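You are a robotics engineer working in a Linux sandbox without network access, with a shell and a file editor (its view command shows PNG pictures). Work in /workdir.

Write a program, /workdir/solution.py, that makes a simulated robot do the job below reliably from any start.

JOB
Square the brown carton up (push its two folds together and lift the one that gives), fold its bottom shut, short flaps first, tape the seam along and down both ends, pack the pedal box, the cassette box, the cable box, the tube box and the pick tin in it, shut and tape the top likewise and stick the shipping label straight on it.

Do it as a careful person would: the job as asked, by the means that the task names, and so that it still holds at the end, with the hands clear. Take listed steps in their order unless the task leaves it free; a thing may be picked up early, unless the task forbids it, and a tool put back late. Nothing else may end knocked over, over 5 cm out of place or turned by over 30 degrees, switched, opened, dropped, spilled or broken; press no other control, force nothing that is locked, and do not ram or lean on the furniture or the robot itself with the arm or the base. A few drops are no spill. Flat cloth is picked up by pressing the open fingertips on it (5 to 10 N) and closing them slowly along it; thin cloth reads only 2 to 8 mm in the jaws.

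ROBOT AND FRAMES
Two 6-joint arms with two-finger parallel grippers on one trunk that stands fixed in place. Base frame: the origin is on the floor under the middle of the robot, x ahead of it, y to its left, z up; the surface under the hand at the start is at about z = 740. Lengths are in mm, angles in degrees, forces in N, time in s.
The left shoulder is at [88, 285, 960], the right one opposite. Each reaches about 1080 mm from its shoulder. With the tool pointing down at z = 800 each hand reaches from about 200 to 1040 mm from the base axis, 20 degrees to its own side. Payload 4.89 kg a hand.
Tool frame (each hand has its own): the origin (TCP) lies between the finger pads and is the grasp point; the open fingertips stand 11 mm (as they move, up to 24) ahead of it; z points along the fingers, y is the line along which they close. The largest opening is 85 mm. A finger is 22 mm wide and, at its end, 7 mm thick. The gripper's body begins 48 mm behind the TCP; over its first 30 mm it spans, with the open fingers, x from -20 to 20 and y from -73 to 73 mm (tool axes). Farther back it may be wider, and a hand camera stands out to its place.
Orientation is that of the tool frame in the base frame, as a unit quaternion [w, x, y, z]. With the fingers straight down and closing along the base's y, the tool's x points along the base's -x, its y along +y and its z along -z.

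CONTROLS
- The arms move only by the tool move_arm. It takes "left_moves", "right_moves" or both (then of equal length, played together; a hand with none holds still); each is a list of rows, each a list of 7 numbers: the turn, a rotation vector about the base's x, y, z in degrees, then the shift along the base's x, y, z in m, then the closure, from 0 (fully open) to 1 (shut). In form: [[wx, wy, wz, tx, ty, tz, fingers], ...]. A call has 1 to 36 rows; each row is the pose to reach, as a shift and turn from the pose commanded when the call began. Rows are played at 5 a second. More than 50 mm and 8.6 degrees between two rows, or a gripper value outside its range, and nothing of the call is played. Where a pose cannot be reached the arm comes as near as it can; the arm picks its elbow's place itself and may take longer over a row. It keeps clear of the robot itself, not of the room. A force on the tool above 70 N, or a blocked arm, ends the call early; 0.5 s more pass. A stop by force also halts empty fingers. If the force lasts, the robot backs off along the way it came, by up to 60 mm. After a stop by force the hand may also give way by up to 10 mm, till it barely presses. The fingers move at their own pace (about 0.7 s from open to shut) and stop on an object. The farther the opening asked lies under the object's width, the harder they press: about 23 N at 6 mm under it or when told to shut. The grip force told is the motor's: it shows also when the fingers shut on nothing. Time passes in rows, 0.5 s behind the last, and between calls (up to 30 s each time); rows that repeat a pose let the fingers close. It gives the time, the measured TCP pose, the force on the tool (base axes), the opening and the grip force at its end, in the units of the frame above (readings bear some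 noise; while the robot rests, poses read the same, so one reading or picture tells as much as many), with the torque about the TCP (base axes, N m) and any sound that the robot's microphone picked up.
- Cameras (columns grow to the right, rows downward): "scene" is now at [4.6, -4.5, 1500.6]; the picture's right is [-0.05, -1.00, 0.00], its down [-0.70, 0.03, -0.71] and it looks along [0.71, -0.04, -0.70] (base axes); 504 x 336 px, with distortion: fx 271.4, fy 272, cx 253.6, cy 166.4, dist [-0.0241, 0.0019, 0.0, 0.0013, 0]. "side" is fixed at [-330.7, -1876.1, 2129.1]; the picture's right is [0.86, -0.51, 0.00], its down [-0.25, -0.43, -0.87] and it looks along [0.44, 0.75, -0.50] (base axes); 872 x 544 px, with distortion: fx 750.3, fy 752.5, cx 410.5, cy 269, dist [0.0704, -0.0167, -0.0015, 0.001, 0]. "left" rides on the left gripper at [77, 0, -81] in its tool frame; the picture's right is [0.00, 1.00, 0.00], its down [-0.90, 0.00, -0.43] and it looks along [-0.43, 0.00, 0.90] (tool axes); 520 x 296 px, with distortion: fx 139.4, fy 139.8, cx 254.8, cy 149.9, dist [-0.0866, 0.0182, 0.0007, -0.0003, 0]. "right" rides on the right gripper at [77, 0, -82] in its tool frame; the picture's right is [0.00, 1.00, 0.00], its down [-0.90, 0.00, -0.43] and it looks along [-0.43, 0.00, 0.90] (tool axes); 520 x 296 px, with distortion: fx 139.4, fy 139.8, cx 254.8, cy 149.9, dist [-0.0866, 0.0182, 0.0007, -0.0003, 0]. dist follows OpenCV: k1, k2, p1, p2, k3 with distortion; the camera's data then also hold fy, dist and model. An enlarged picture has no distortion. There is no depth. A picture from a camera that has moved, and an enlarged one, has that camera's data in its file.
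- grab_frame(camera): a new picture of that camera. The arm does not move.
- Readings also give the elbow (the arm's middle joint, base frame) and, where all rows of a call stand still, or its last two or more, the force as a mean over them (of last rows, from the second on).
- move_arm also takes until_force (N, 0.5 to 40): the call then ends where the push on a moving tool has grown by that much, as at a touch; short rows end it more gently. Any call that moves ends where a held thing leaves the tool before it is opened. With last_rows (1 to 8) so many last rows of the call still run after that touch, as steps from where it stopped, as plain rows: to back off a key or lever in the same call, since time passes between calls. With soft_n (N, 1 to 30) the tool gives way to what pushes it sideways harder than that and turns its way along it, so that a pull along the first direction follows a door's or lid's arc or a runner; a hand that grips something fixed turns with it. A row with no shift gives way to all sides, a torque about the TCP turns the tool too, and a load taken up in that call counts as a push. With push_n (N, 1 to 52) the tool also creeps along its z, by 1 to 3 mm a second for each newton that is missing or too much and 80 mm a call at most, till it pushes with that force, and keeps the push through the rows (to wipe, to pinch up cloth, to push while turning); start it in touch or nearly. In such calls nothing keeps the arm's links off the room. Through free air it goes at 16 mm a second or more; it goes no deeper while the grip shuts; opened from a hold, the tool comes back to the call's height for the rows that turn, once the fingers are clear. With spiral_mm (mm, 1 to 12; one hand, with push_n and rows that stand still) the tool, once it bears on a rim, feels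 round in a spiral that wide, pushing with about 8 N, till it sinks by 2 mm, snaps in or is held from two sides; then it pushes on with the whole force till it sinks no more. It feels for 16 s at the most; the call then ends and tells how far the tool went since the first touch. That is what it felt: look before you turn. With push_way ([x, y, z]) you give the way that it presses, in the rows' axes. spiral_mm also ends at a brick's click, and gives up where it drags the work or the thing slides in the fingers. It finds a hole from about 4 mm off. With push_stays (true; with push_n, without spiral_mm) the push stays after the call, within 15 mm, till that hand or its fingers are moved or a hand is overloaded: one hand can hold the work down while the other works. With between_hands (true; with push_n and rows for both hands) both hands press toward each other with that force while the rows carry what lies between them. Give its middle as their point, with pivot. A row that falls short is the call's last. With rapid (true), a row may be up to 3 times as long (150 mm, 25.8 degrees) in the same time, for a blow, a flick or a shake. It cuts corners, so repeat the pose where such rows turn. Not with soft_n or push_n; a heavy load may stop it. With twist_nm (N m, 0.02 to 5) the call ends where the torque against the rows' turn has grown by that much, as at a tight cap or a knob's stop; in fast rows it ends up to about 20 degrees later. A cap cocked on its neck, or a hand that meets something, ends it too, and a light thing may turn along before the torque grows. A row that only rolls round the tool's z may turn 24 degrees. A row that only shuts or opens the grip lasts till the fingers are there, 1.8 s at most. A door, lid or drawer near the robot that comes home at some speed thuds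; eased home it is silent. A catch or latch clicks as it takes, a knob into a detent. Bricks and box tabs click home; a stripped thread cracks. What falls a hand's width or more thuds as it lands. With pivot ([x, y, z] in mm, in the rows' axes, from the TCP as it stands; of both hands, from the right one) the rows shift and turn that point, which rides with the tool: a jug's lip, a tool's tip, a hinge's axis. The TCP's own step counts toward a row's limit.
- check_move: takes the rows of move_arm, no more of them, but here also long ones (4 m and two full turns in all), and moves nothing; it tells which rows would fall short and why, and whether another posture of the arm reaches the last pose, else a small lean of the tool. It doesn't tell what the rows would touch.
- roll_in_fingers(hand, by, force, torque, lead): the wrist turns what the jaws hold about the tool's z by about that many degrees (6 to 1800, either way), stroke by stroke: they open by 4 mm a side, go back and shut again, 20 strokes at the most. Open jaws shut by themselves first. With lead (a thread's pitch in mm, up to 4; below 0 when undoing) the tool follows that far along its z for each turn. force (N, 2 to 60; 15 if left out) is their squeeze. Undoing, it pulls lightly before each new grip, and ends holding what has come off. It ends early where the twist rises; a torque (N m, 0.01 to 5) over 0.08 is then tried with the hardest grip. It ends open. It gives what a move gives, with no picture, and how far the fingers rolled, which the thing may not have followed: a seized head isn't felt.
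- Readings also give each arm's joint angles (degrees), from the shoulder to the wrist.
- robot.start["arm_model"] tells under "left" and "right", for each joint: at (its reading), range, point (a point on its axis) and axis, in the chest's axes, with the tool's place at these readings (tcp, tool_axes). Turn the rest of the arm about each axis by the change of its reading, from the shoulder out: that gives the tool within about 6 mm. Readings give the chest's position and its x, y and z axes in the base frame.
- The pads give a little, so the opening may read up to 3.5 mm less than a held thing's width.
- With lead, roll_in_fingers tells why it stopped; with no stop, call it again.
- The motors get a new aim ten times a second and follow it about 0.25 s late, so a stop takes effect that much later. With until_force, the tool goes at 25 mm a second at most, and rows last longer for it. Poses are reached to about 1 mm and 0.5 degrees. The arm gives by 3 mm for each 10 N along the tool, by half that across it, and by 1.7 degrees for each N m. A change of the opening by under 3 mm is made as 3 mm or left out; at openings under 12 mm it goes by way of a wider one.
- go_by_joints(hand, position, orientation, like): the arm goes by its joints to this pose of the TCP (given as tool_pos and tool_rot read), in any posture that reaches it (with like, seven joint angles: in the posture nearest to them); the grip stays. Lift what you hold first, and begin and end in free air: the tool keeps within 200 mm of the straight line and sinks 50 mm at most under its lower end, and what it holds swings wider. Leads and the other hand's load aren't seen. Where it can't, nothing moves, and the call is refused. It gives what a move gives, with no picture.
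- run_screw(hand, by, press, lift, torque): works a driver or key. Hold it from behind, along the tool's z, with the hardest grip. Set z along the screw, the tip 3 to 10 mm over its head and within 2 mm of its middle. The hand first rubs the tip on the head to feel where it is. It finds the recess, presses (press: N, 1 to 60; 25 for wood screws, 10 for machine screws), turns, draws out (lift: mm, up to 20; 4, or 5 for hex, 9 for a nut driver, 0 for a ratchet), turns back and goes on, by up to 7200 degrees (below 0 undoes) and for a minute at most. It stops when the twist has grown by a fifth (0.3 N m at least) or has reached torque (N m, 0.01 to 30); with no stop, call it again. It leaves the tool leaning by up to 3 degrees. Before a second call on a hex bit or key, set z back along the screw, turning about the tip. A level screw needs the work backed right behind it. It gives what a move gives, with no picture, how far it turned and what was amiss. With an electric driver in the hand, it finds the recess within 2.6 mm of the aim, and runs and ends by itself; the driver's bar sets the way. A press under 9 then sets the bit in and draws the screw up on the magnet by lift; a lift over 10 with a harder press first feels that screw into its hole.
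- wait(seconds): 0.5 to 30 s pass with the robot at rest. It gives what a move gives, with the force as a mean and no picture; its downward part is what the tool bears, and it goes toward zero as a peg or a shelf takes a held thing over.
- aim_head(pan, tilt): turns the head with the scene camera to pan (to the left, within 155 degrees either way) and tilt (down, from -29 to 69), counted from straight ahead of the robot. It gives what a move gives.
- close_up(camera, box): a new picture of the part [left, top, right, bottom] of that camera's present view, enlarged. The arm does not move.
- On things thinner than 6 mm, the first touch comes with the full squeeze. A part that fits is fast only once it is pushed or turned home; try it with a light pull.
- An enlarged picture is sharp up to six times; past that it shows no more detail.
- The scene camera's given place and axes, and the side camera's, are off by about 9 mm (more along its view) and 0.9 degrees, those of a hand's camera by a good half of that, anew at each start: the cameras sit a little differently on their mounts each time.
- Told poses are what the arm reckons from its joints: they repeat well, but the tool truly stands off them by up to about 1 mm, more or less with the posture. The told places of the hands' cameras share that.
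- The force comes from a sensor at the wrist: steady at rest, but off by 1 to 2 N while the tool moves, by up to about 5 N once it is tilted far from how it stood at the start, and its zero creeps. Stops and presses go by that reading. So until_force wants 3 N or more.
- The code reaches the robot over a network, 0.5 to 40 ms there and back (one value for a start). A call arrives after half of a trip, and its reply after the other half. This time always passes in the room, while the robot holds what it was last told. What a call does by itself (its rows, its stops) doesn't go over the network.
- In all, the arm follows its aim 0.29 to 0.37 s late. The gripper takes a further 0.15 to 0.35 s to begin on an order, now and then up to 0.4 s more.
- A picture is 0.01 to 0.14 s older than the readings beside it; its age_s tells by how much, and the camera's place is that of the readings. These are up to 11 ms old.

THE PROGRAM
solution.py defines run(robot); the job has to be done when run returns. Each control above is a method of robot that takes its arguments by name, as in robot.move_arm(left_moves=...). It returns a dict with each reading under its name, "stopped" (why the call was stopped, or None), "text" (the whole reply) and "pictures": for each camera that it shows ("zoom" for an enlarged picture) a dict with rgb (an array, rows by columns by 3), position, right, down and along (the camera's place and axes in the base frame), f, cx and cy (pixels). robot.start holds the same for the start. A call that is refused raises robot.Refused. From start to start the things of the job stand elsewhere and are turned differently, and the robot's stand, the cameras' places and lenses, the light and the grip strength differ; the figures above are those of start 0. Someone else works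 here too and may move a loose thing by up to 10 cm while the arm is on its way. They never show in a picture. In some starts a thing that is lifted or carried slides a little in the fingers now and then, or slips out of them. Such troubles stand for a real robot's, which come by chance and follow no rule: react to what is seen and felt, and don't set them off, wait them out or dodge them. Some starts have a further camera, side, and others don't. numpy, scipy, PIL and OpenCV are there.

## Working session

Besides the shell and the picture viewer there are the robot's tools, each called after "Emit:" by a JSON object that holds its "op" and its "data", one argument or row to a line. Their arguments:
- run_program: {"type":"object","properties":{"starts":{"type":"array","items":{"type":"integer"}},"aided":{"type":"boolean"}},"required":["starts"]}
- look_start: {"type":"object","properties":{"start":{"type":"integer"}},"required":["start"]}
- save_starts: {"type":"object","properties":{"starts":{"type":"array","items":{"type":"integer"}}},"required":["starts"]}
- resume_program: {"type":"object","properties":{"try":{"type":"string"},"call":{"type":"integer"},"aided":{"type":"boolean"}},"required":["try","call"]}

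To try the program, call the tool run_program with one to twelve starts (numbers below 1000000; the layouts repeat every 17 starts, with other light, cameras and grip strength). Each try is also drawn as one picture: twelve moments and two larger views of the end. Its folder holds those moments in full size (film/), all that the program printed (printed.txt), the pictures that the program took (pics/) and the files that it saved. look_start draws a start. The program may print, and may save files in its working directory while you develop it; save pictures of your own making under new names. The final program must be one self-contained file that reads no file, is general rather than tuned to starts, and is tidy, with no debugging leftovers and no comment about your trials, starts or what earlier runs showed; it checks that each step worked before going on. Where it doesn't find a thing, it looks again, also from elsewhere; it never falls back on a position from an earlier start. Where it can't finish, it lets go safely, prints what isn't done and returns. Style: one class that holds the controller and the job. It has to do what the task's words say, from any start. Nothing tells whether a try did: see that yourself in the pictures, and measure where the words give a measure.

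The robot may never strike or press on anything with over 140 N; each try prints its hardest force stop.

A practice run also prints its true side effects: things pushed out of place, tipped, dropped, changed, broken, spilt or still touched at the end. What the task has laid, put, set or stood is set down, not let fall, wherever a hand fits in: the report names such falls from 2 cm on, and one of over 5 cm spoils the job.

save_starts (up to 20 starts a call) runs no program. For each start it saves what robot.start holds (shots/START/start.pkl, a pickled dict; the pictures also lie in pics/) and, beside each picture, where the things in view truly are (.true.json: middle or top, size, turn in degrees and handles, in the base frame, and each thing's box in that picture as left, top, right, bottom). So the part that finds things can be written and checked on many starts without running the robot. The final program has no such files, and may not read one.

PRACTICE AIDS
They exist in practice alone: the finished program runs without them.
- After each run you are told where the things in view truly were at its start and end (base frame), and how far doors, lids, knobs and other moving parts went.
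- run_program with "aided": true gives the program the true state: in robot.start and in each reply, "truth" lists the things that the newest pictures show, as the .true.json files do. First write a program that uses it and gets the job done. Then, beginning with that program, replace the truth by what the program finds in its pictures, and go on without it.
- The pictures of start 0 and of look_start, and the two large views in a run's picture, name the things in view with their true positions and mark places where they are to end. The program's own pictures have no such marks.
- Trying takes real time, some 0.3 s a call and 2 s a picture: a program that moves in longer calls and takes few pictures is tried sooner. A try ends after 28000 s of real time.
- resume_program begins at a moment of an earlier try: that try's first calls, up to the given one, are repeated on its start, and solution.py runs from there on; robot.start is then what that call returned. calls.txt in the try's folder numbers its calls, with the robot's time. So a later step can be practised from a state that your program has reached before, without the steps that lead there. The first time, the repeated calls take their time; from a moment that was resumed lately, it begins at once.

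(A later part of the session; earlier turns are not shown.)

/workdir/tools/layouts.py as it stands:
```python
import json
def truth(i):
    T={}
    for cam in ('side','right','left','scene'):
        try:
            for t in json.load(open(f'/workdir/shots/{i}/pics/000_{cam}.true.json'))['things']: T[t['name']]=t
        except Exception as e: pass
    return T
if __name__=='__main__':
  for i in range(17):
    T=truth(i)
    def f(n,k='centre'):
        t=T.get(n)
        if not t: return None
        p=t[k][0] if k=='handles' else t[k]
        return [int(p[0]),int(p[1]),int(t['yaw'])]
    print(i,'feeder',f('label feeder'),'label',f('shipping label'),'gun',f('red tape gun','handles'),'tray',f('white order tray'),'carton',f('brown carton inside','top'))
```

```bash
cd /workdir && cat src/1_head.py
```

```text
"""Erect, tape, pack and label a carton with two arms.

Lengths are in mm, angles in degrees and forces in N. A carton's own frame has its origin on the
floor under the carton's middle, x across the carton (away from the robot) and y along its seam.
"""
from collections import namedtuple
from itertools import combinations, permutations, product

import cv2
import numpy as np
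from scipy.optimize import least_squares
from scipy.spatial.transform import Rotation

X, Y, Z = np.eye(3)
LEFT, RIGHT = "left", "right"
SIDE = {LEFT: 1, RIGHT: -1}

TABLE = 740.0
TRAY_FLOOR = TABLE + 4
LABEL_LEVEL = TABLE + 75
LABEL_SIZE = (160.0, 70.0, 0.0)

HALF_LENGTH, HALF_WIDTH, CARD, FLAP = 114.0, 78.0, 4.0, 75.0
FLAT_HALF_LENGTH, FLAT_HALF_WIDTH, SLOT_PLACE = 184.0, 126.0, 36.0
LYING, BOTTOM_UP, UPRIGHT = TABLE + 78, TABLE + 126, TABLE + 52.5  # heights of the walls' middle
HINGE, LID = 47.0, 52.8  # the short flaps' hinges and the shut top, over the walls' middle
WORK_YAW = 50.0  # the carton's heading at which both arms reach all of its faces

# The tape gun's frame: origin in the handle, x toward the nose, z up as it lies on the table.
GUN_LEVEL = TABLE + 29
GUN_HUB, GUN_ROLLER = np.array([128.0, 29.0, 30.0]), np.array([233.0, -33.0, 0.0])

# Hues and the least saturation of each colour, once the wood is balanced to WOOD.
WOOD = np.array([178.0, 132.0, 82.0])
COLOURS = {"purple": (250, 310, 0.22), "teal": (150, 200, 0.2), "orange": (13, 31, 0.7),
           "red": (340, 371, 0.42), "yellow": (41, 64, 0.42)}

# along: the item's middle along the carton; lean: the hand's lean that keeps it off the end wall;
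# on: the height that the item is set down on; depth: how far the fingers reach down its sides.
Item = namedtuple("Item", "name colour size along lean on depth")
ITEMS = [Item("pedal box", "purple", (110, 55, 40), 63, 15, TABLE + 8, 28),
         Item("cassette box", "teal", (112, 36, 72), -84, -18, TABLE + 8, 25),
         Item("cable box", "orange", (90, 50, 30), 66, 15, TABLE + 48, 18),
         Item("tube box", "red", (85, 36, 36), -13, 0, TABLE + 4, 14),
         Item("pick tin", "yellow", (60, 42, 22), -13, 0, TABLE + 40, 16)]

Pose = namedtuple("Pose", "p R opening", defaults=(None, None))  # None: stays as it is
Place = namedtuple("Place", "p yaw")
Found = namedtuple("Found", "place size fit")
View = namedtuple("View", "rgb origin axes f centre")


class Trouble(Exception):
    """A step did not work out."""


# ---------------------------------------------------------------------------------------- geometry

def vec(*values):
    return np.array(values, float)


def sin(angle):
    return np.sin(np.radians(angle))


def cos(angle):
    return np.cos(np.radians(angle))


def wrap(angle, period=360):
    return (angle + period / 2) % period - period / 2


def rot(axis, angle):
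    return Rotation.from_rotvec(axis * np.radians(angle)).as_matrix()


def rotvec(R):
    return np.degrees(Rotation.from_matrix(R).as_rotvec())


def turned(vector):
    return Rotation.from_rotvec(np.radians(vector)).as_matrix()


def down(yaw=0.0):
    """Fingers straight down; at yaw 0 they close along y and the camera is on the robot's side."""
    return rot(Z, yaw) @ np.diag([-1.0, 1.0, -1.0])


def at(place, points):
    """Points of a thing's own frame in the base frame."""
    return place.p + np.asarray(points, float) @ rot(Z, place.yaw).T


def blend(a, b, share):
    return Place(a.p + (b.p - a.p) * share, a.yaw + (b.yaw - a.yaw) * share)


def shifted(pose, shift):
    return pose._replace(p=pose.p + shift)


def tip_reach(opening):
    """How far the fingertips stand ahead of the TCP."""
    return np.sqrt(57.5 ** 2 - (opening / 2 - 5.7) ** 2) - 33


def tips_at(point, R, opening=0.0, offset=(0.0, 0.0)):
    """The pose with the middle of the fingertips, or a spot beside it, at a point."""
    return Pose(point - R @ vec(*offset, tip_reach(opening)), R, opening)


def touching(point, normal, R, opening=0.0):
    """The pose whose foremost fingertip corner lies in the plane through the point."""
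    foremost = 11 * abs(normal @ R[:, 0]) + (opening / 2 + 7) * abs(normal @ R[:, 1])
    return tips_at(point - normal * foremost, R, opening)


def block(size, middle=(0, 0, 0)):
    return np.array(list(product((-0.5, 0.5), repeat=3))) * size + middle


def line(start, end, spacing=4.0):
    start, end = vec(*start), vec(*end)
    return np.linspace(start, end, max(2, int(np.linalg.norm(end - start) / spacing)))


def outline(half_x, half_y, spacing):
    corners = [(half_x, half_y, 0), (-half_x, half_y, 0), (-half_x, -half_y, 0), (half_x, -half_y, 0)]
    return np.vstack([line(corners[i - 1], corners[i], spacing) for i in range(4)])


def climb(score, start, steps, halvings=4):
    """The nearest peak of a score, by a pattern search."""
    best, steps = vec(*start), vec(*steps)
    top = score(best)
    for _ in range(halvings + 1):
        for _ in range(30):
            trials = [best + sign * step for step in np.diag(steps) for sign in (1, -1)]
            scores = [score(trial) for trial in trials]
            if max(scores) <= top:
                break
            best, top = trials[int(np.argmax(scores))], max(scores)
        steps = steps / 2
    return best, top


# ---------------------------------------------------------------------------------------- pictures

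def remounted(view, error):
    """The view from a camera that sits off its told place by a shift and a turn."""
    return view._replace(origin=view.origin + view.axes @ error[:3], axes=view.axes @ turned(error[3:]))


def project(view, points):
    local = (np.asarray(points, float) - view.origin) @ view.axes
    return view.centre + view.f * local[..., :2] / np.maximum(local[..., 2:], 1.0)


def on_level(view, pixels, level):
    """Where the rays of some pixels meet a height."""
    flat = (np.asarray(pixels, float) - view.centre) / view.f
    rays = np.concatenate([flat, np.ones_like(flat[..., :1])], -1) @ view.axes.T
    return view.origin + rays * (level - view.origin[2]) / rays[..., 2:]


def sample(view, image, points):
    """The values of an image that belongs to the view, at a list or a grid of points."""
    pixels = project(view, points).astype(np.float32)
    values = cv2.remap(image, pixels[None] if pixels.ndim == 2 else pixels, None, cv2.INTER_LINEAR)
    return values[0] if pixels.ndim == 2 else values


def grid(half_x, half_y, spacing):
    """Level points with an odd number of rows (along x) and columns (along y)."""
    x, y = (np.arange(-round(half / spacing), round(half / spacing) + 1) * spacing for half in (half_x, half_y))
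    return np.stack(np.broadcast_arrays(x[:, None], y, 0.0), -1)


def blur(image, sigma):
    return cv2.GaussianBlur(image, (0, 0), sigma)


def morph(mask, operation, size):
    kernel = cv2.getStructuringElement(cv2.MORPH_ELLIPSE, (size, size))
    return cv2.morphologyEx(mask.astype(np.uint8), operation, kernel) > 0


def hsv(rgb):
    return np.moveaxis(cv2.cvtColor(blur(rgb, 0.7), cv2.COLOR_RGB2HSV), -1, 0)


def coloured(rgb, colour):
    hue, saturation, value = hsv(rgb)
    if colour == "white":
        return (saturation < 0.24) & (value > 125)
    if colour == "wood":
        return (hue > 20) & (hue < 43) & (saturation > 0.28) & (saturation < 0.72) & (value > 45)
    low, high, least = COLOURS[colour]
    return ((hue - low) % 360 < high - low) & (saturation > least) & (value > 28)


def blobs(mask, count):
    """The largest patches of a mask, with the print on them filled in."""
    mask = morph(morph(mask, cv2.MORPH_OPEN, 2), cv2.MORPH_CLOSE, 5)
    contours = cv2.findContours(mask.astype(np.uint8), cv2.RETR_EXTERNAL, cv2.CHAIN_APPROX_SIMPLE)[0]
    largest = sorted(contours, key=cv2.contourArea, reverse=True)[:count]
    return [cv2.drawContours(np.zeros(mask.shape, np.uint8), [contour], 0, 1, -1) > 0
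            for contour in largest if cv2.contourArea(contour) > 60]


def silhouette(view, solids):
    canvas = np.zeros(view.rgb.shape[:2], np.uint8)
    for corners in solids:
        pixels = np.clip(project(view, corners) * 16, -3e4, 3e4).astype(np.int32)
        cv2.fillConvexPoly(canvas, cv2.convexHull(pixels), 1, cv2.LINE_8, 4)
    return canvas > 0


def fit_solids(view, mask, hidden, solids, starts):
    """The place at which convex solids cover a mask best, and the share that they have in common."""
    seen, level = ~hidden | mask, starts[0].p[2]

    def overlap(state):
        place = Place(vec(state[0], state[1], level), state[2])
        shape = silhouette(view, [at(place, solid) for solid in solids])
        return np.count_nonzero(shape & mask) / np.count_nonzero(shape & seen | mask)

    rough = [climb(overlap, (*start.p[:2], start.yaw), (8, 8, 10), 0) for start in starts]
    state, fit = climb(overlap, max(rough, key=lambda result: result[1])[0], (4, 4, 4))
    return Place(vec(state[0], state[1], level), state[2]), fit


def middle_of(view, mask, level):
    return on_level(view, np.argwhere(mask).mean(0)[::-1], level)


def spot_block(view, colour, sizes, floor):
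    """The block of this colour that stands on the floor, in whichever of the sizes fits best."""
    hidden = hsv(view.rgb)[2] < 28
    if colour != "white":
        for other in COLOURS.keys() - {colour}:
            hidden |= morph(coloured(view.rgb, other), cv2.MORPH_CLOSE, 7)
    found = []
    for mask, size in product(blobs(coloured(view.rgb, colour), 3), sizes):
        middle = middle_of(view, mask, floor + size[2] / 2)
        starts = [Place(middle, yaw) for yaw in (-60, -15, 30, 75)]
        if 0.4 < mask.sum() / (1 + silhouette(view, [middle + block(size)]).sum()) < 2:
            place, fit = fit_solids(view, mask, hidden, [block(size)], starts)
            found.append(Found(Place(place.p, wrap(place.yaw, 180)), size, fit))
    return max(found, key=lambda one: one.fit, default=None)


def spot_gun(view):
    """The tape gun on the table, by its red hub and handle."""
    hub = GUN_HUB + [(36 * cos(angle), 36 * sin(angle), 0) for angle in range(0, 360, 20)]
    handle = block((125, 19, 28))
    hidden, found = hsv(view.rgb)[2] < 28, []
    for hub_mask, handle_mask in permutations(blobs(coloured(view.rgb, "red"), 4), 2):
        grip = middle_of(view, handle_mask, GUN_LEVEL)
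        x, y, _ = middle_of(view, hub_mask, GUN_LEVEL + GUN_HUB[2]) - grip
        if abs(np.hypot(x, y) - np.hypot(*GUN_HUB[:2])) < 30:
            yaw = np.degrees(np.arctan2(y, x) - np.arctan2(GUN_HUB[1], GUN_HUB[0]))
            place, fit = fit_solids(view, hub_mask | handle_mask, hidden, [hub, handle], [Place(grip, yaw)])
            found.append(Found(place, None, fit))
    return max(found, key=lambda one: one.fit, default=None)


def spot_flat_carton(view, around, reach):
    """The flat carton, by the two slots between the flaps of its upper layer.

    Its y points to the side of the short wall, which puts its bottom flaps toward its -x.
    """
    level, spacing = TABLE + 12, 2.0
    grey = np.log(view.rgb.mean(2) + 8)
    dark = np.minimum(cv2.morphologyEx(blur(grey, 0.6), cv2.MORPH_BLACKHAT, np.ones((11, 11))), 0.8)
    wood = morph(coloured(view.rgb, "wood"), cv2.MORPH_CLOSE, 9)
    dark = np.where(morph(wood, cv2.MORPH_ERODE, 3), dark, 0).astype(np.float32)
    slots = np.vstack([line((side * 52, 0, 0), (side * 125, 0, 0), 2) for side in (1, -1)])
    plain = np.vstack([line((-48, 0, 0), (48, 0, 0), 2), line((128, 0, 0), (160, 0, 0), 2),
                       line((-128, 0, 0), (-160, 0, 0), 2)])
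    points = vec(*around[:2], level) + grid(reach + 130, reach + 130, spacing)
    plan, best = blur(sample(view, dark, points), 1.0), (-np.inf, None)
    for yaw in range(0, 180, 2):
        kernel = np.zeros((165, 165), np.float32)
        for marks, weight in ((slots, 1), (plain, -1)):
            cells = np.round(marks @ rot(Z, yaw).T / spacing).astype(int) + 82
            kernel[cells[:, 0], cells[:, 1]] = weight
        response = cv2.filter2D(plan, -1, kernel, borderType=cv2.BORDER_CONSTANT)
        if response.max() > best[0]:
            best = response.max(), (*points.reshape(-1, 3)[response.argmax()][:2], yaw)
    smooth = blur(dark, 1.0)

    def darkness(state, marks):
        return sample(view, smooth, at(Place(vec(*state[:2], level), state[2]), marks))

    state, _ = climb(lambda s: darkness(s, slots).sum() - 0.5 * darkness(s, plain).sum(), best[1], (2, 2, 1))
    fit = np.mean(darkness(state, slots) > 0.15) - np.mean(darkness(state, plain) > 0.15)
    slot = Place(vec(*state[:2], level), state[2])

    logs = np.log(blur(view.rgb, 1.5) + 8)
    look = np.dstack([4 * (logs[..., 0] - logs[..., 1]), 2 * (logs[..., 0] - logs[..., 2]),
                      3 * (logs[..., 1] - blur(logs[..., 1], 6))])
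    card, *beyond = (sample(view, look, at(slot, grid(110, 22, 3) + Y * y)) for y in (100, 182, -182))
    card = np.median(np.vstack([card, sample(view, look, at(slot, grid(110, 22, 3) - Y * 100))]), (0, 1))
    ahead, behind = (np.median(np.abs(strip - card).sum(2)) for strip in beyond)
    yaw = wrap(slot.yaw + (0 if ahead > behind else 180))
    return Found(Place(vec(*state[:2], 0) - rot(Z, yaw) @ Y * SLOT_PLACE, yaw), (ahead, behind), fit)


def match_patch(anchor, view, patch, half_size):
    """Where another view shows a level patch of the anchor view, or None."""
    spacing, search = 0.7, 45

    def detail(source, margin):
        plan = sample(source, source.rgb.mean(2), at(patch, grid(*(vec(*half_size) + margin), spacing)))
        return blur(plan, 1.0) - blur(plan, 7.0)

    response = cv2.matchTemplate(detail(view, search), detail(anchor, 0), cv2.TM_CCOEFF_NORMED)
    _, peak, _, (column, row) = cv2.minMaxLoc(response)
    if peak < 0.5 or not (0 < row < response.shape[0] - 1 and 0 < column < response.shape[1] - 1):
        return None
    fine = [(before - after) / (2 * (before + after - 2 * peak))
            for before, _, after in (response[row - 1:row + 2, column], response[row, column - 1:column + 2])]
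    shift = (vec(row, column) + fine - (vec(*response.shape) - 1) / 2) * spacing
    return at(patch, (*shift, 0))
```

```bash
cd /workdir && cat lib.py && cat /tmp/v1.py && cat solution.py
```

```text
import numpy as np, cv2, os, json, pickle, time
T0=time.time()
from scipy.spatial.transform import Rotation as Rot
np.set_printoptions(precision=1, suppress=True, linewidth=200)
def V(*a): return np.array(a,float)
def unit(v): v=np.asarray(v,float); return v/np.linalg.norm(v)
def rot(axis,deg): return Rot.from_rotvec(unit(axis)*np.radians(deg)).as_matrix()
X,Y,Z=np.eye(3)
def frame(z,y=None,x=None):
    z=unit(z)
    if y is not None:
        y=unit(np.asarray(y,float)-z*np.dot(y,z)); x=np.cross(y,z)
    else:
        x=unit(np.asarray(x,float)-z*np.dot(x,z)); y=np.cross(z,x)
    return np.column_stack([x,y,z])
DOWN=frame(-Z,Y)
def down(yaw=0): return rot(Z,yaw)@DOWN
def q2R(q): return Rot.from_quat([q[1],q[2],q[3],q[0]]).as_matrix()
def R2q(R): q=Rot.from_matrix(R).as_quat(); return [float(q[3]),float(q[0]),float(q[1]),float(q[2])]
def rv(R): return np.degrees(Rot.from_matrix(R).as_rotvec())
L,Rr='left','right'
class B:
    strict=True
    def __init__(s,robot,state=None):
        s.robot=robot; s.r=robot.start; s.T={}; s.n=0
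        s.note(robot.start)
        if 'left_tool_pos' not in s.r: s.note(robot.wait(seconds=0.5))
        s.p={h:V(*s.r[h+'_tool_pos']) for h in (L,Rr)}
        s.R={h:q2R(s.r[h+'_tool_rot']) for h in (L,Rr)}
        s.g={h:(1.0 if s.r[h+'_grip_force']>5 else float(np.clip(1-s.r[h+'_grip_width']/85,0,1))) for h in (L,Rr)}
    def note(s,r):
        for t in r.get('truth',[]) or []: s.T[t['name'].replace('brown carton ','')]=dict(t,stamp=s.n)
        if 'left_tool_pos' in r: s.r=r
        s.n+=1
        return r
    def pos(s,h): return V(*s.r[h+'_tool_pos'])
    def ori(s,h): return q2R(s.r[h+'_tool_rot'])
    def F(s,h): return V(*s.r[h+'_wrist_force'])
    def M(s,h): return V(*s.r[h+'_wrist_torque'])
    def W(s,h): return s.r[h+'_grip_width']
    def sync(s,h): s.p[h]=s.pos(h); s.R[h]=s.ori(h)
    def st(s,tag='',hands=(L,Rr)):
        o=f"[{s.n-1}] t={s.r['t']}/{time.time()-T0:.0f} {tag}"
        for h in hands: o+=f" | {h[0]} p{s.pos(h)} F{s.F(h)} w{s.W(h)}"
        if s.r.get('stopped'): o+=' STOP'
        for k in s.r:
            if 'sound' in k or 'heard' in k or 'micro' in k: o+=f' {k}:{s.r[k]}'
        print(o)
    def play(s,paths,**kw):
        """paths: hand -> list of (p,R,g) absolute poses, one per row"""
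        n=max(len(v) for v in paths.values())
        paths={h:list(v)+[v[-1]]*(n-len(v)) for h,v in paths.items()}
        for i in range(0,n,36):
            a={}
            for h,v in paths.items():
                a[h+'_moves']=[[*map(float,rv(R@s.R[h].T)),*map(float,(p-s.p[h])/1000),float(g)] for p,R,g in v[i:i+36]]
            r=s.note(s.robot.move_arm(**a,**kw))
            for h,v in paths.items(): s.p[h],s.R[h],s.g[h]=v[i:i+36][-1]
            if r.get('stopped') or 'short' in r['text']:
                if 'by as much as was asked' not in str(r.get('stopped')): print('  !!',r.get('stopped'),[l for l in r['text'].split('\n') if 'short' in l])
                for h in paths: s.sync(h)
                if 'short' in r['text'] and s.strict: raise SystemExit
                break
            if 'push_n' in kw or 'soft_n' in kw:
                for h in paths: s.sync(h)
        return r
    def legs(s,h,way,v=40,w=8):
        p,R,g=s.p[h],s.R[h],s.g[h]; out=[]
        for q in way:
            q=tuple(q)+(None,)*3
            p1=p if q[0] is None else V(*q[0]); R1=R if q[1] is None else q[1]; g1=g if q[2] is None else q[2]
            d=Rot.from_matrix(R1@R.T).as_rotvec()
            n=int(max(1,np.ceil(np.linalg.norm(p1-p)/v-1e-6),np.ceil(np.degrees(np.linalg.norm(d))/w-1e-6)))
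            for k in range(1,n+1): out.append((p+(p1-p)*k/n,Rot.from_rotvec(d*k/n).as_matrix()@R,g1))
            p,R,g=p1,R1,g1
        return out
    def go(s,h,*way,v=40,w=8,**kw): return s.play({h:s.legs(h,way,v,w)},**kw)
    def go2(s,lw,rw,v=40,w=8,**kw): return s.play({L:s.legs(L,lw,v,w),Rr:s.legs(Rr,rw,v,w)},**kw)
    def grip(s,h,g,n=2): return s.play({h:[(s.p[h],s.R[h],g)]*n})
    def pic(s,cam): return s.note(s.robot.grab_frame(camera=cam))['pictures'][cam]
    def zoom(s,cam,box): return s.note(s.robot.close_up(camera=cam,box=[int(round(b)) for b in box]))['pictures']['zoom']
    def campose(s,h,eye,at,up):
        """tool pose that puts the hand camera at eye looking at 'at' (up = picture's up)"""
        al=unit(V(*at)-V(*eye)); dn=-unit(V(*up)-al*np.dot(up,al)); rt=np.cross(dn,al)
        C=np.column_stack([[0,1,0],unit([-0.903,0,-0.43]),unit([-0.43,0,0.903])])
        R=np.column_stack([rt,dn,al])@C.T
        return V(*eye)-R@V(77,0,-81),R
    def zoom_at(s,cam,pt,size,c=None):
        if c is None:
            if cam in (L,Rr):
                R=s.ori(cam); c=dict(s.cam0[cam]) if hasattr(s,'cam0') else dict(f=139.4,cx=254.8,cy=149.9,dist=[-0.0866,0.0182,0,0,0])
                c.update(position=s.pos(cam)+R@V(77,0,-81),right=R@Y,down=R@unit([-0.903,0,-0.43]),along=R@unit([-0.43,0,0.903]))
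            else: c=s.cams[cam]
        u,v=project(c,V(*pt)); d=np.dot(V(*pt)-c['position'],c['along']); w=size/d*c['f']/2
        H,Wd={'scene':(336,504),'side':(544,872)}.get(cam,(296,520))
        hh=w*H/Wd
        return s.zoom(cam,[max(0,u-w),max(0,v-hh),min(Wd,u+w),min(H,v+hh)])
    def carton(s,fresh=6):
        print('   ',{k.replace(' flap','').replace('bottom','B').replace('top','T'):round(t['now']) for k,t in s.T.items() if 'now' in t and s.n-t['stamp']<=fresh},{k:(t.get('top',t.get('centre')),t.get('yaw'),t.get('tilt')) for k,t in s.T.items() if k in('inside','brown carton') and s.n-t['stamp']<=fresh})
def project(c,P):
    d=np.asarray(P,float)-np.asarray(c['position']); z=d@np.asarray(c['along']); x=d@np.asarray(c['right'])/z; y=d@np.asarray(c['down'])/z
    if c.get('dist') is not None:
        k1,k2,p1,p2,k3=c['dist']; r2=x*x+y*y; k=1+k1*r2+k2*r2*r2+k3*r2**3
        x,y=x*k+2*p1*x*y+p2*(r2+2*x*x),y*k+p1*(r2+2*y*y)+2*p2*x*y
    return np.stack([c['cx']+c['f']*x,c['cy']+c.get('fy',c['f'])*y],-1)
def ray(c,uv):
    uv=np.asarray(uv,float).reshape(-1,2)
    x=(uv[:,0]-c['cx'])/c['f']; y=(uv[:,1]-c['cy'])/c.get('fy',c['f'])
    if c.get('dist') is not None:
        q=cv2.undistortPointsIter(np.stack([x,y],-1)[:,None],np.eye(3),np.asarray(c['dist'],float),None,None,(3,40,1e-8))[:,0]; x,y=q[:,0],q[:,1]
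    return x[:,None]*np.asarray(c['right'])+y[:,None]*np.asarray(c['down'])+np.asarray(c['along'])
def hit(c,uv,z):
    d=ray(c,uv); return np.asarray(c['position'])+d*((z-c['position'][2])/d[:,2])[:,None]
def load(path):
    c=json.load(open(path.replace('.png','.json'))); c={k:(np.array(v) if isinstance(v,list) else v) for k,v in c.items()}
    c['rgb']=cv2.imread(path)[:,:,::-1].copy(); return c
def tri(obs):
    A=np.zeros((3,3)); b=np.zeros(3); ds=[]
    for c,uv in obs:
        d=unit(ray(c,uv)[0]); P=np.eye(3)-np.outer(d,d); A+=P; b+=P@np.asarray(c['position']); ds.append((P,np.asarray(c['position'])))
    p=np.linalg.solve(A,b); return p,[round(float(np.linalg.norm(P@(p-o))),1) for P,o in ds]
def ortho(c,o,u,v,w,h,res=1.0):
    """resample picture on the plane o + a*u + b*v, a in +-w/2 (right), b in +-h/2 (down)"""
    a,b=np.meshgrid((np.arange(int(w/res))+.5)*res-w/2,(np.arange(int(h/res))+.5)*res-h/2)
    P=V(*o)+a[...,None]*V(*u)+b[...,None]*V(*v); q=project(c,P).astype(np.float32)
    return cv2.remap(c['rgb'],q[...,0],q[...,1],cv2.INTER_CUBIC)
import sys; sys.path.insert(0,'/workdir/tools')
exec(open('/workdir/src/1_head.py').read())
from layouts import truth
import glob,json,time
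np.set_printoptions(precision=1,suppress=True,linewidth=200)
def load(f,gain=None):
    c=json.load(open(f.replace('.png','.json'))); rgb=cv2.imread(f)[:,:,::-1].astype(np.float32)
    if gain is not None: rgb=rgb*gain.astype(np.float32)
    return View(rgb,vec(*c['position']),np.column_stack([c['right'],c['down'],c['along']]),c['f'],vec(c['cx'],c['cy']))
def calib(d,verbose=True):
    T=truth(int(d.split('start')[1])%17); F=sorted(glob.glob(d+'/pics/*zoom.png'))
    v=load(F[1]); gain=WOOD/np.median(v.rgb[coloured(v.rgb,'wood')],0)
    S=[load(f,gain) for f in F[:5]]; t0=time.time()
    items=[spot_block(S[3],it.colour,[it.size],TRAY_FLOOR) for it in ITEMS]
    if None in items or min(i.fit for i in items)<.7: S[3]=S[0]; items=[spot_block(S[3],it.colour,[it.size],TRAY_FLOOR) for it in ITEMS]
    lab=spot_block(S[4],'white',[LABEL_SIZE],LABEL_LEVEL)
    print(d,'fits',[round(i.fit,2) for i in items+[lab]],round(time.time()-t0,1))
    hands={LEFT:[load(f) for f in F[5:15:2]],RIGHT:[load(f) for f in F[6:16:2]]}
    patches=[(LEFT,S[3],Place(i.place.p+Z*i.size[2]/2,i.place.yaw),(i.size[0]/2-4,i.size[1]/2-3)) for i in items]
    patches+=[(RIGHT,S[4],Place(at(lab.place,(x,0,0)),lab.place.yaw),(30,40)) for x in (-35,35)]
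    err={k:np.zeros(6) for k in ('scene',LEFT,RIGHT)}
    for rnd in range(2):
        M=[]
        for h,an,patch,half in patches:
            px=project(an,patch.p); a2=remounted(an,err['scene']); p2=Place(on_level(a2,px,patch.p[2]),patch.yaw)
            for k,v in enumerate(hands[h]):
                if k not in USE: continue
                v2=remounted(v,err[h]); q=match_patch(a2,v2,p2,half)
                if q is not None: M.append((h,an,px,v,project(v2,q),patch.p[2]))
        def res(x):
            e=dict(zip(err,x.reshape(3,6)))
            r=[(on_level(remounted(an,e['scene']),px,z)-on_level(remounted(v,e[h]),q,z))[:2] for h,an,px,v,q,z in M]
            return np.concatenate(r+[x*np.tile([.08]*3+[.8]*3,3)])
        s=least_squares(res,np.concatenate(list(err.values())),loss='soft_l1',f_scale=1.0)
        err=dict(zip(err,s.x.reshape(3,6))); r=np.linalg.norm(s.fun[:-18].reshape(-1,2),axis=1)
    print('  n',sum(m[0]==LEFT for m in M),sum(m[0]==RIGHT for m in M),'res',np.percentile(r,[50,90,100]),err,round(time.time()-t0,1))
    S=[remounted(v,err['scene']) for v in S]
    o=''
    for it in ITEMS:
        f=spot_block(S[3],it.colour,[it.size],TRAY_FLOOR); t=T[it.name]; o+=f" {it.name[:4]} {(f.place.p-t['centre'])[:2]} {wrap(f.place.yaw-t['yaw'],180):.1f}"
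    f=spot_block(S[4],'white',[LABEL_SIZE],LABEL_LEVEL); t=T['shipping label']; o+=f" lab {(f.place.p-t['centre'])[:2]} {wrap(f.place.yaw-t['yaw']-90,180):.1f}"
    print(o)
    f=spot_gun(S[2]); t=T['red tape gun']; print(f" gun {(f.place.p-t['handles'][0])[:2]} {f.place.yaw-t['yaw']:.1f} fit {f.fit:.2f}",end='')
    t0=time.time(); f=spot_flat_carton(S[1],vec(730,0,0),250); t=T['brown carton inside']; R=rot(Z,t['yaw']+90); c=vec(*t['top'][:2],0)+R@vec(45,-75,0)
    print(f" flat {(f.place.p-c)[:2]} own {(R.T@(f.place.p-c))[:2]} {wrap(f.place.yaw-t['yaw']-90):.1f} fit {f.fit:.2f} {np.round(f.size,2)*100}",round(time.time()-t0,1))
for USE in ([0,1,2,3,4],[0,2,3]):
  for d in sorted(glob.glob('/workdir/runs/047*')): calib(d)
import sys; sys.path.insert(0,'/workdir')
from stages import *
def run(robot):
    b=B(robot); D={}
    b.go2([(V(600,580,1080),DOWN)],[(V(600,-620,1080),DOWN)],v=50)
    b.note(robot.aim_head(pan=0,tilt=46)); sc=b.pic('scene'); b.cams={'scene':sc}; D['scene']=sc
    for k,y in (('L',400),('M',0),('R',-420)): D['scene'+k]=b.zoom_at('scene',V(730,y,760),640)
    items=np.mean([b.T[k[0]]['centre'] for k in ITEMS],0); lab=V(*b.T['shipping label']['centre']); D['T']=dict(b.T)
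    D['sceneT']=b.zoom_at('scene',items,380); D['sceneF']=b.zoom_at('scene',lab,280)
    for i,(yaw,h,side) in enumerate([(-90,240,60),(-90,130,-30),(0,190,0),(90,130,-30),(90,240,60)]):
        R=down(yaw)
        b.go2(*[[(t+Z*h-R@V(50,side,0),R)] for t in (items,lab)],v=50)
        D[f'L{i}']=b.zoom_at(L,items,(h+81)*1.5); D[f'R{i}']=b.zoom_at(Rr,lab,(h+81)*1.1)
        D[f'pose{i}']={h:(b.pos(h),b.ori(h)) for h in (L,Rr)}
    c=flat_pose(b)[0]+Z*748
    b.go2([(V(600,580,1080),DOWN)],[(V(*lab[:2],1090),),(c+V(0,-30,340),DOWN)],v=50)
    D['C']=b.zoom_at(Rr,c,800); D['poseC']=(b.pos(Rr),b.ori(Rr)); D['T2']=dict(b.T)
    pickle.dump(D,open('data.pkl','wb'))
```

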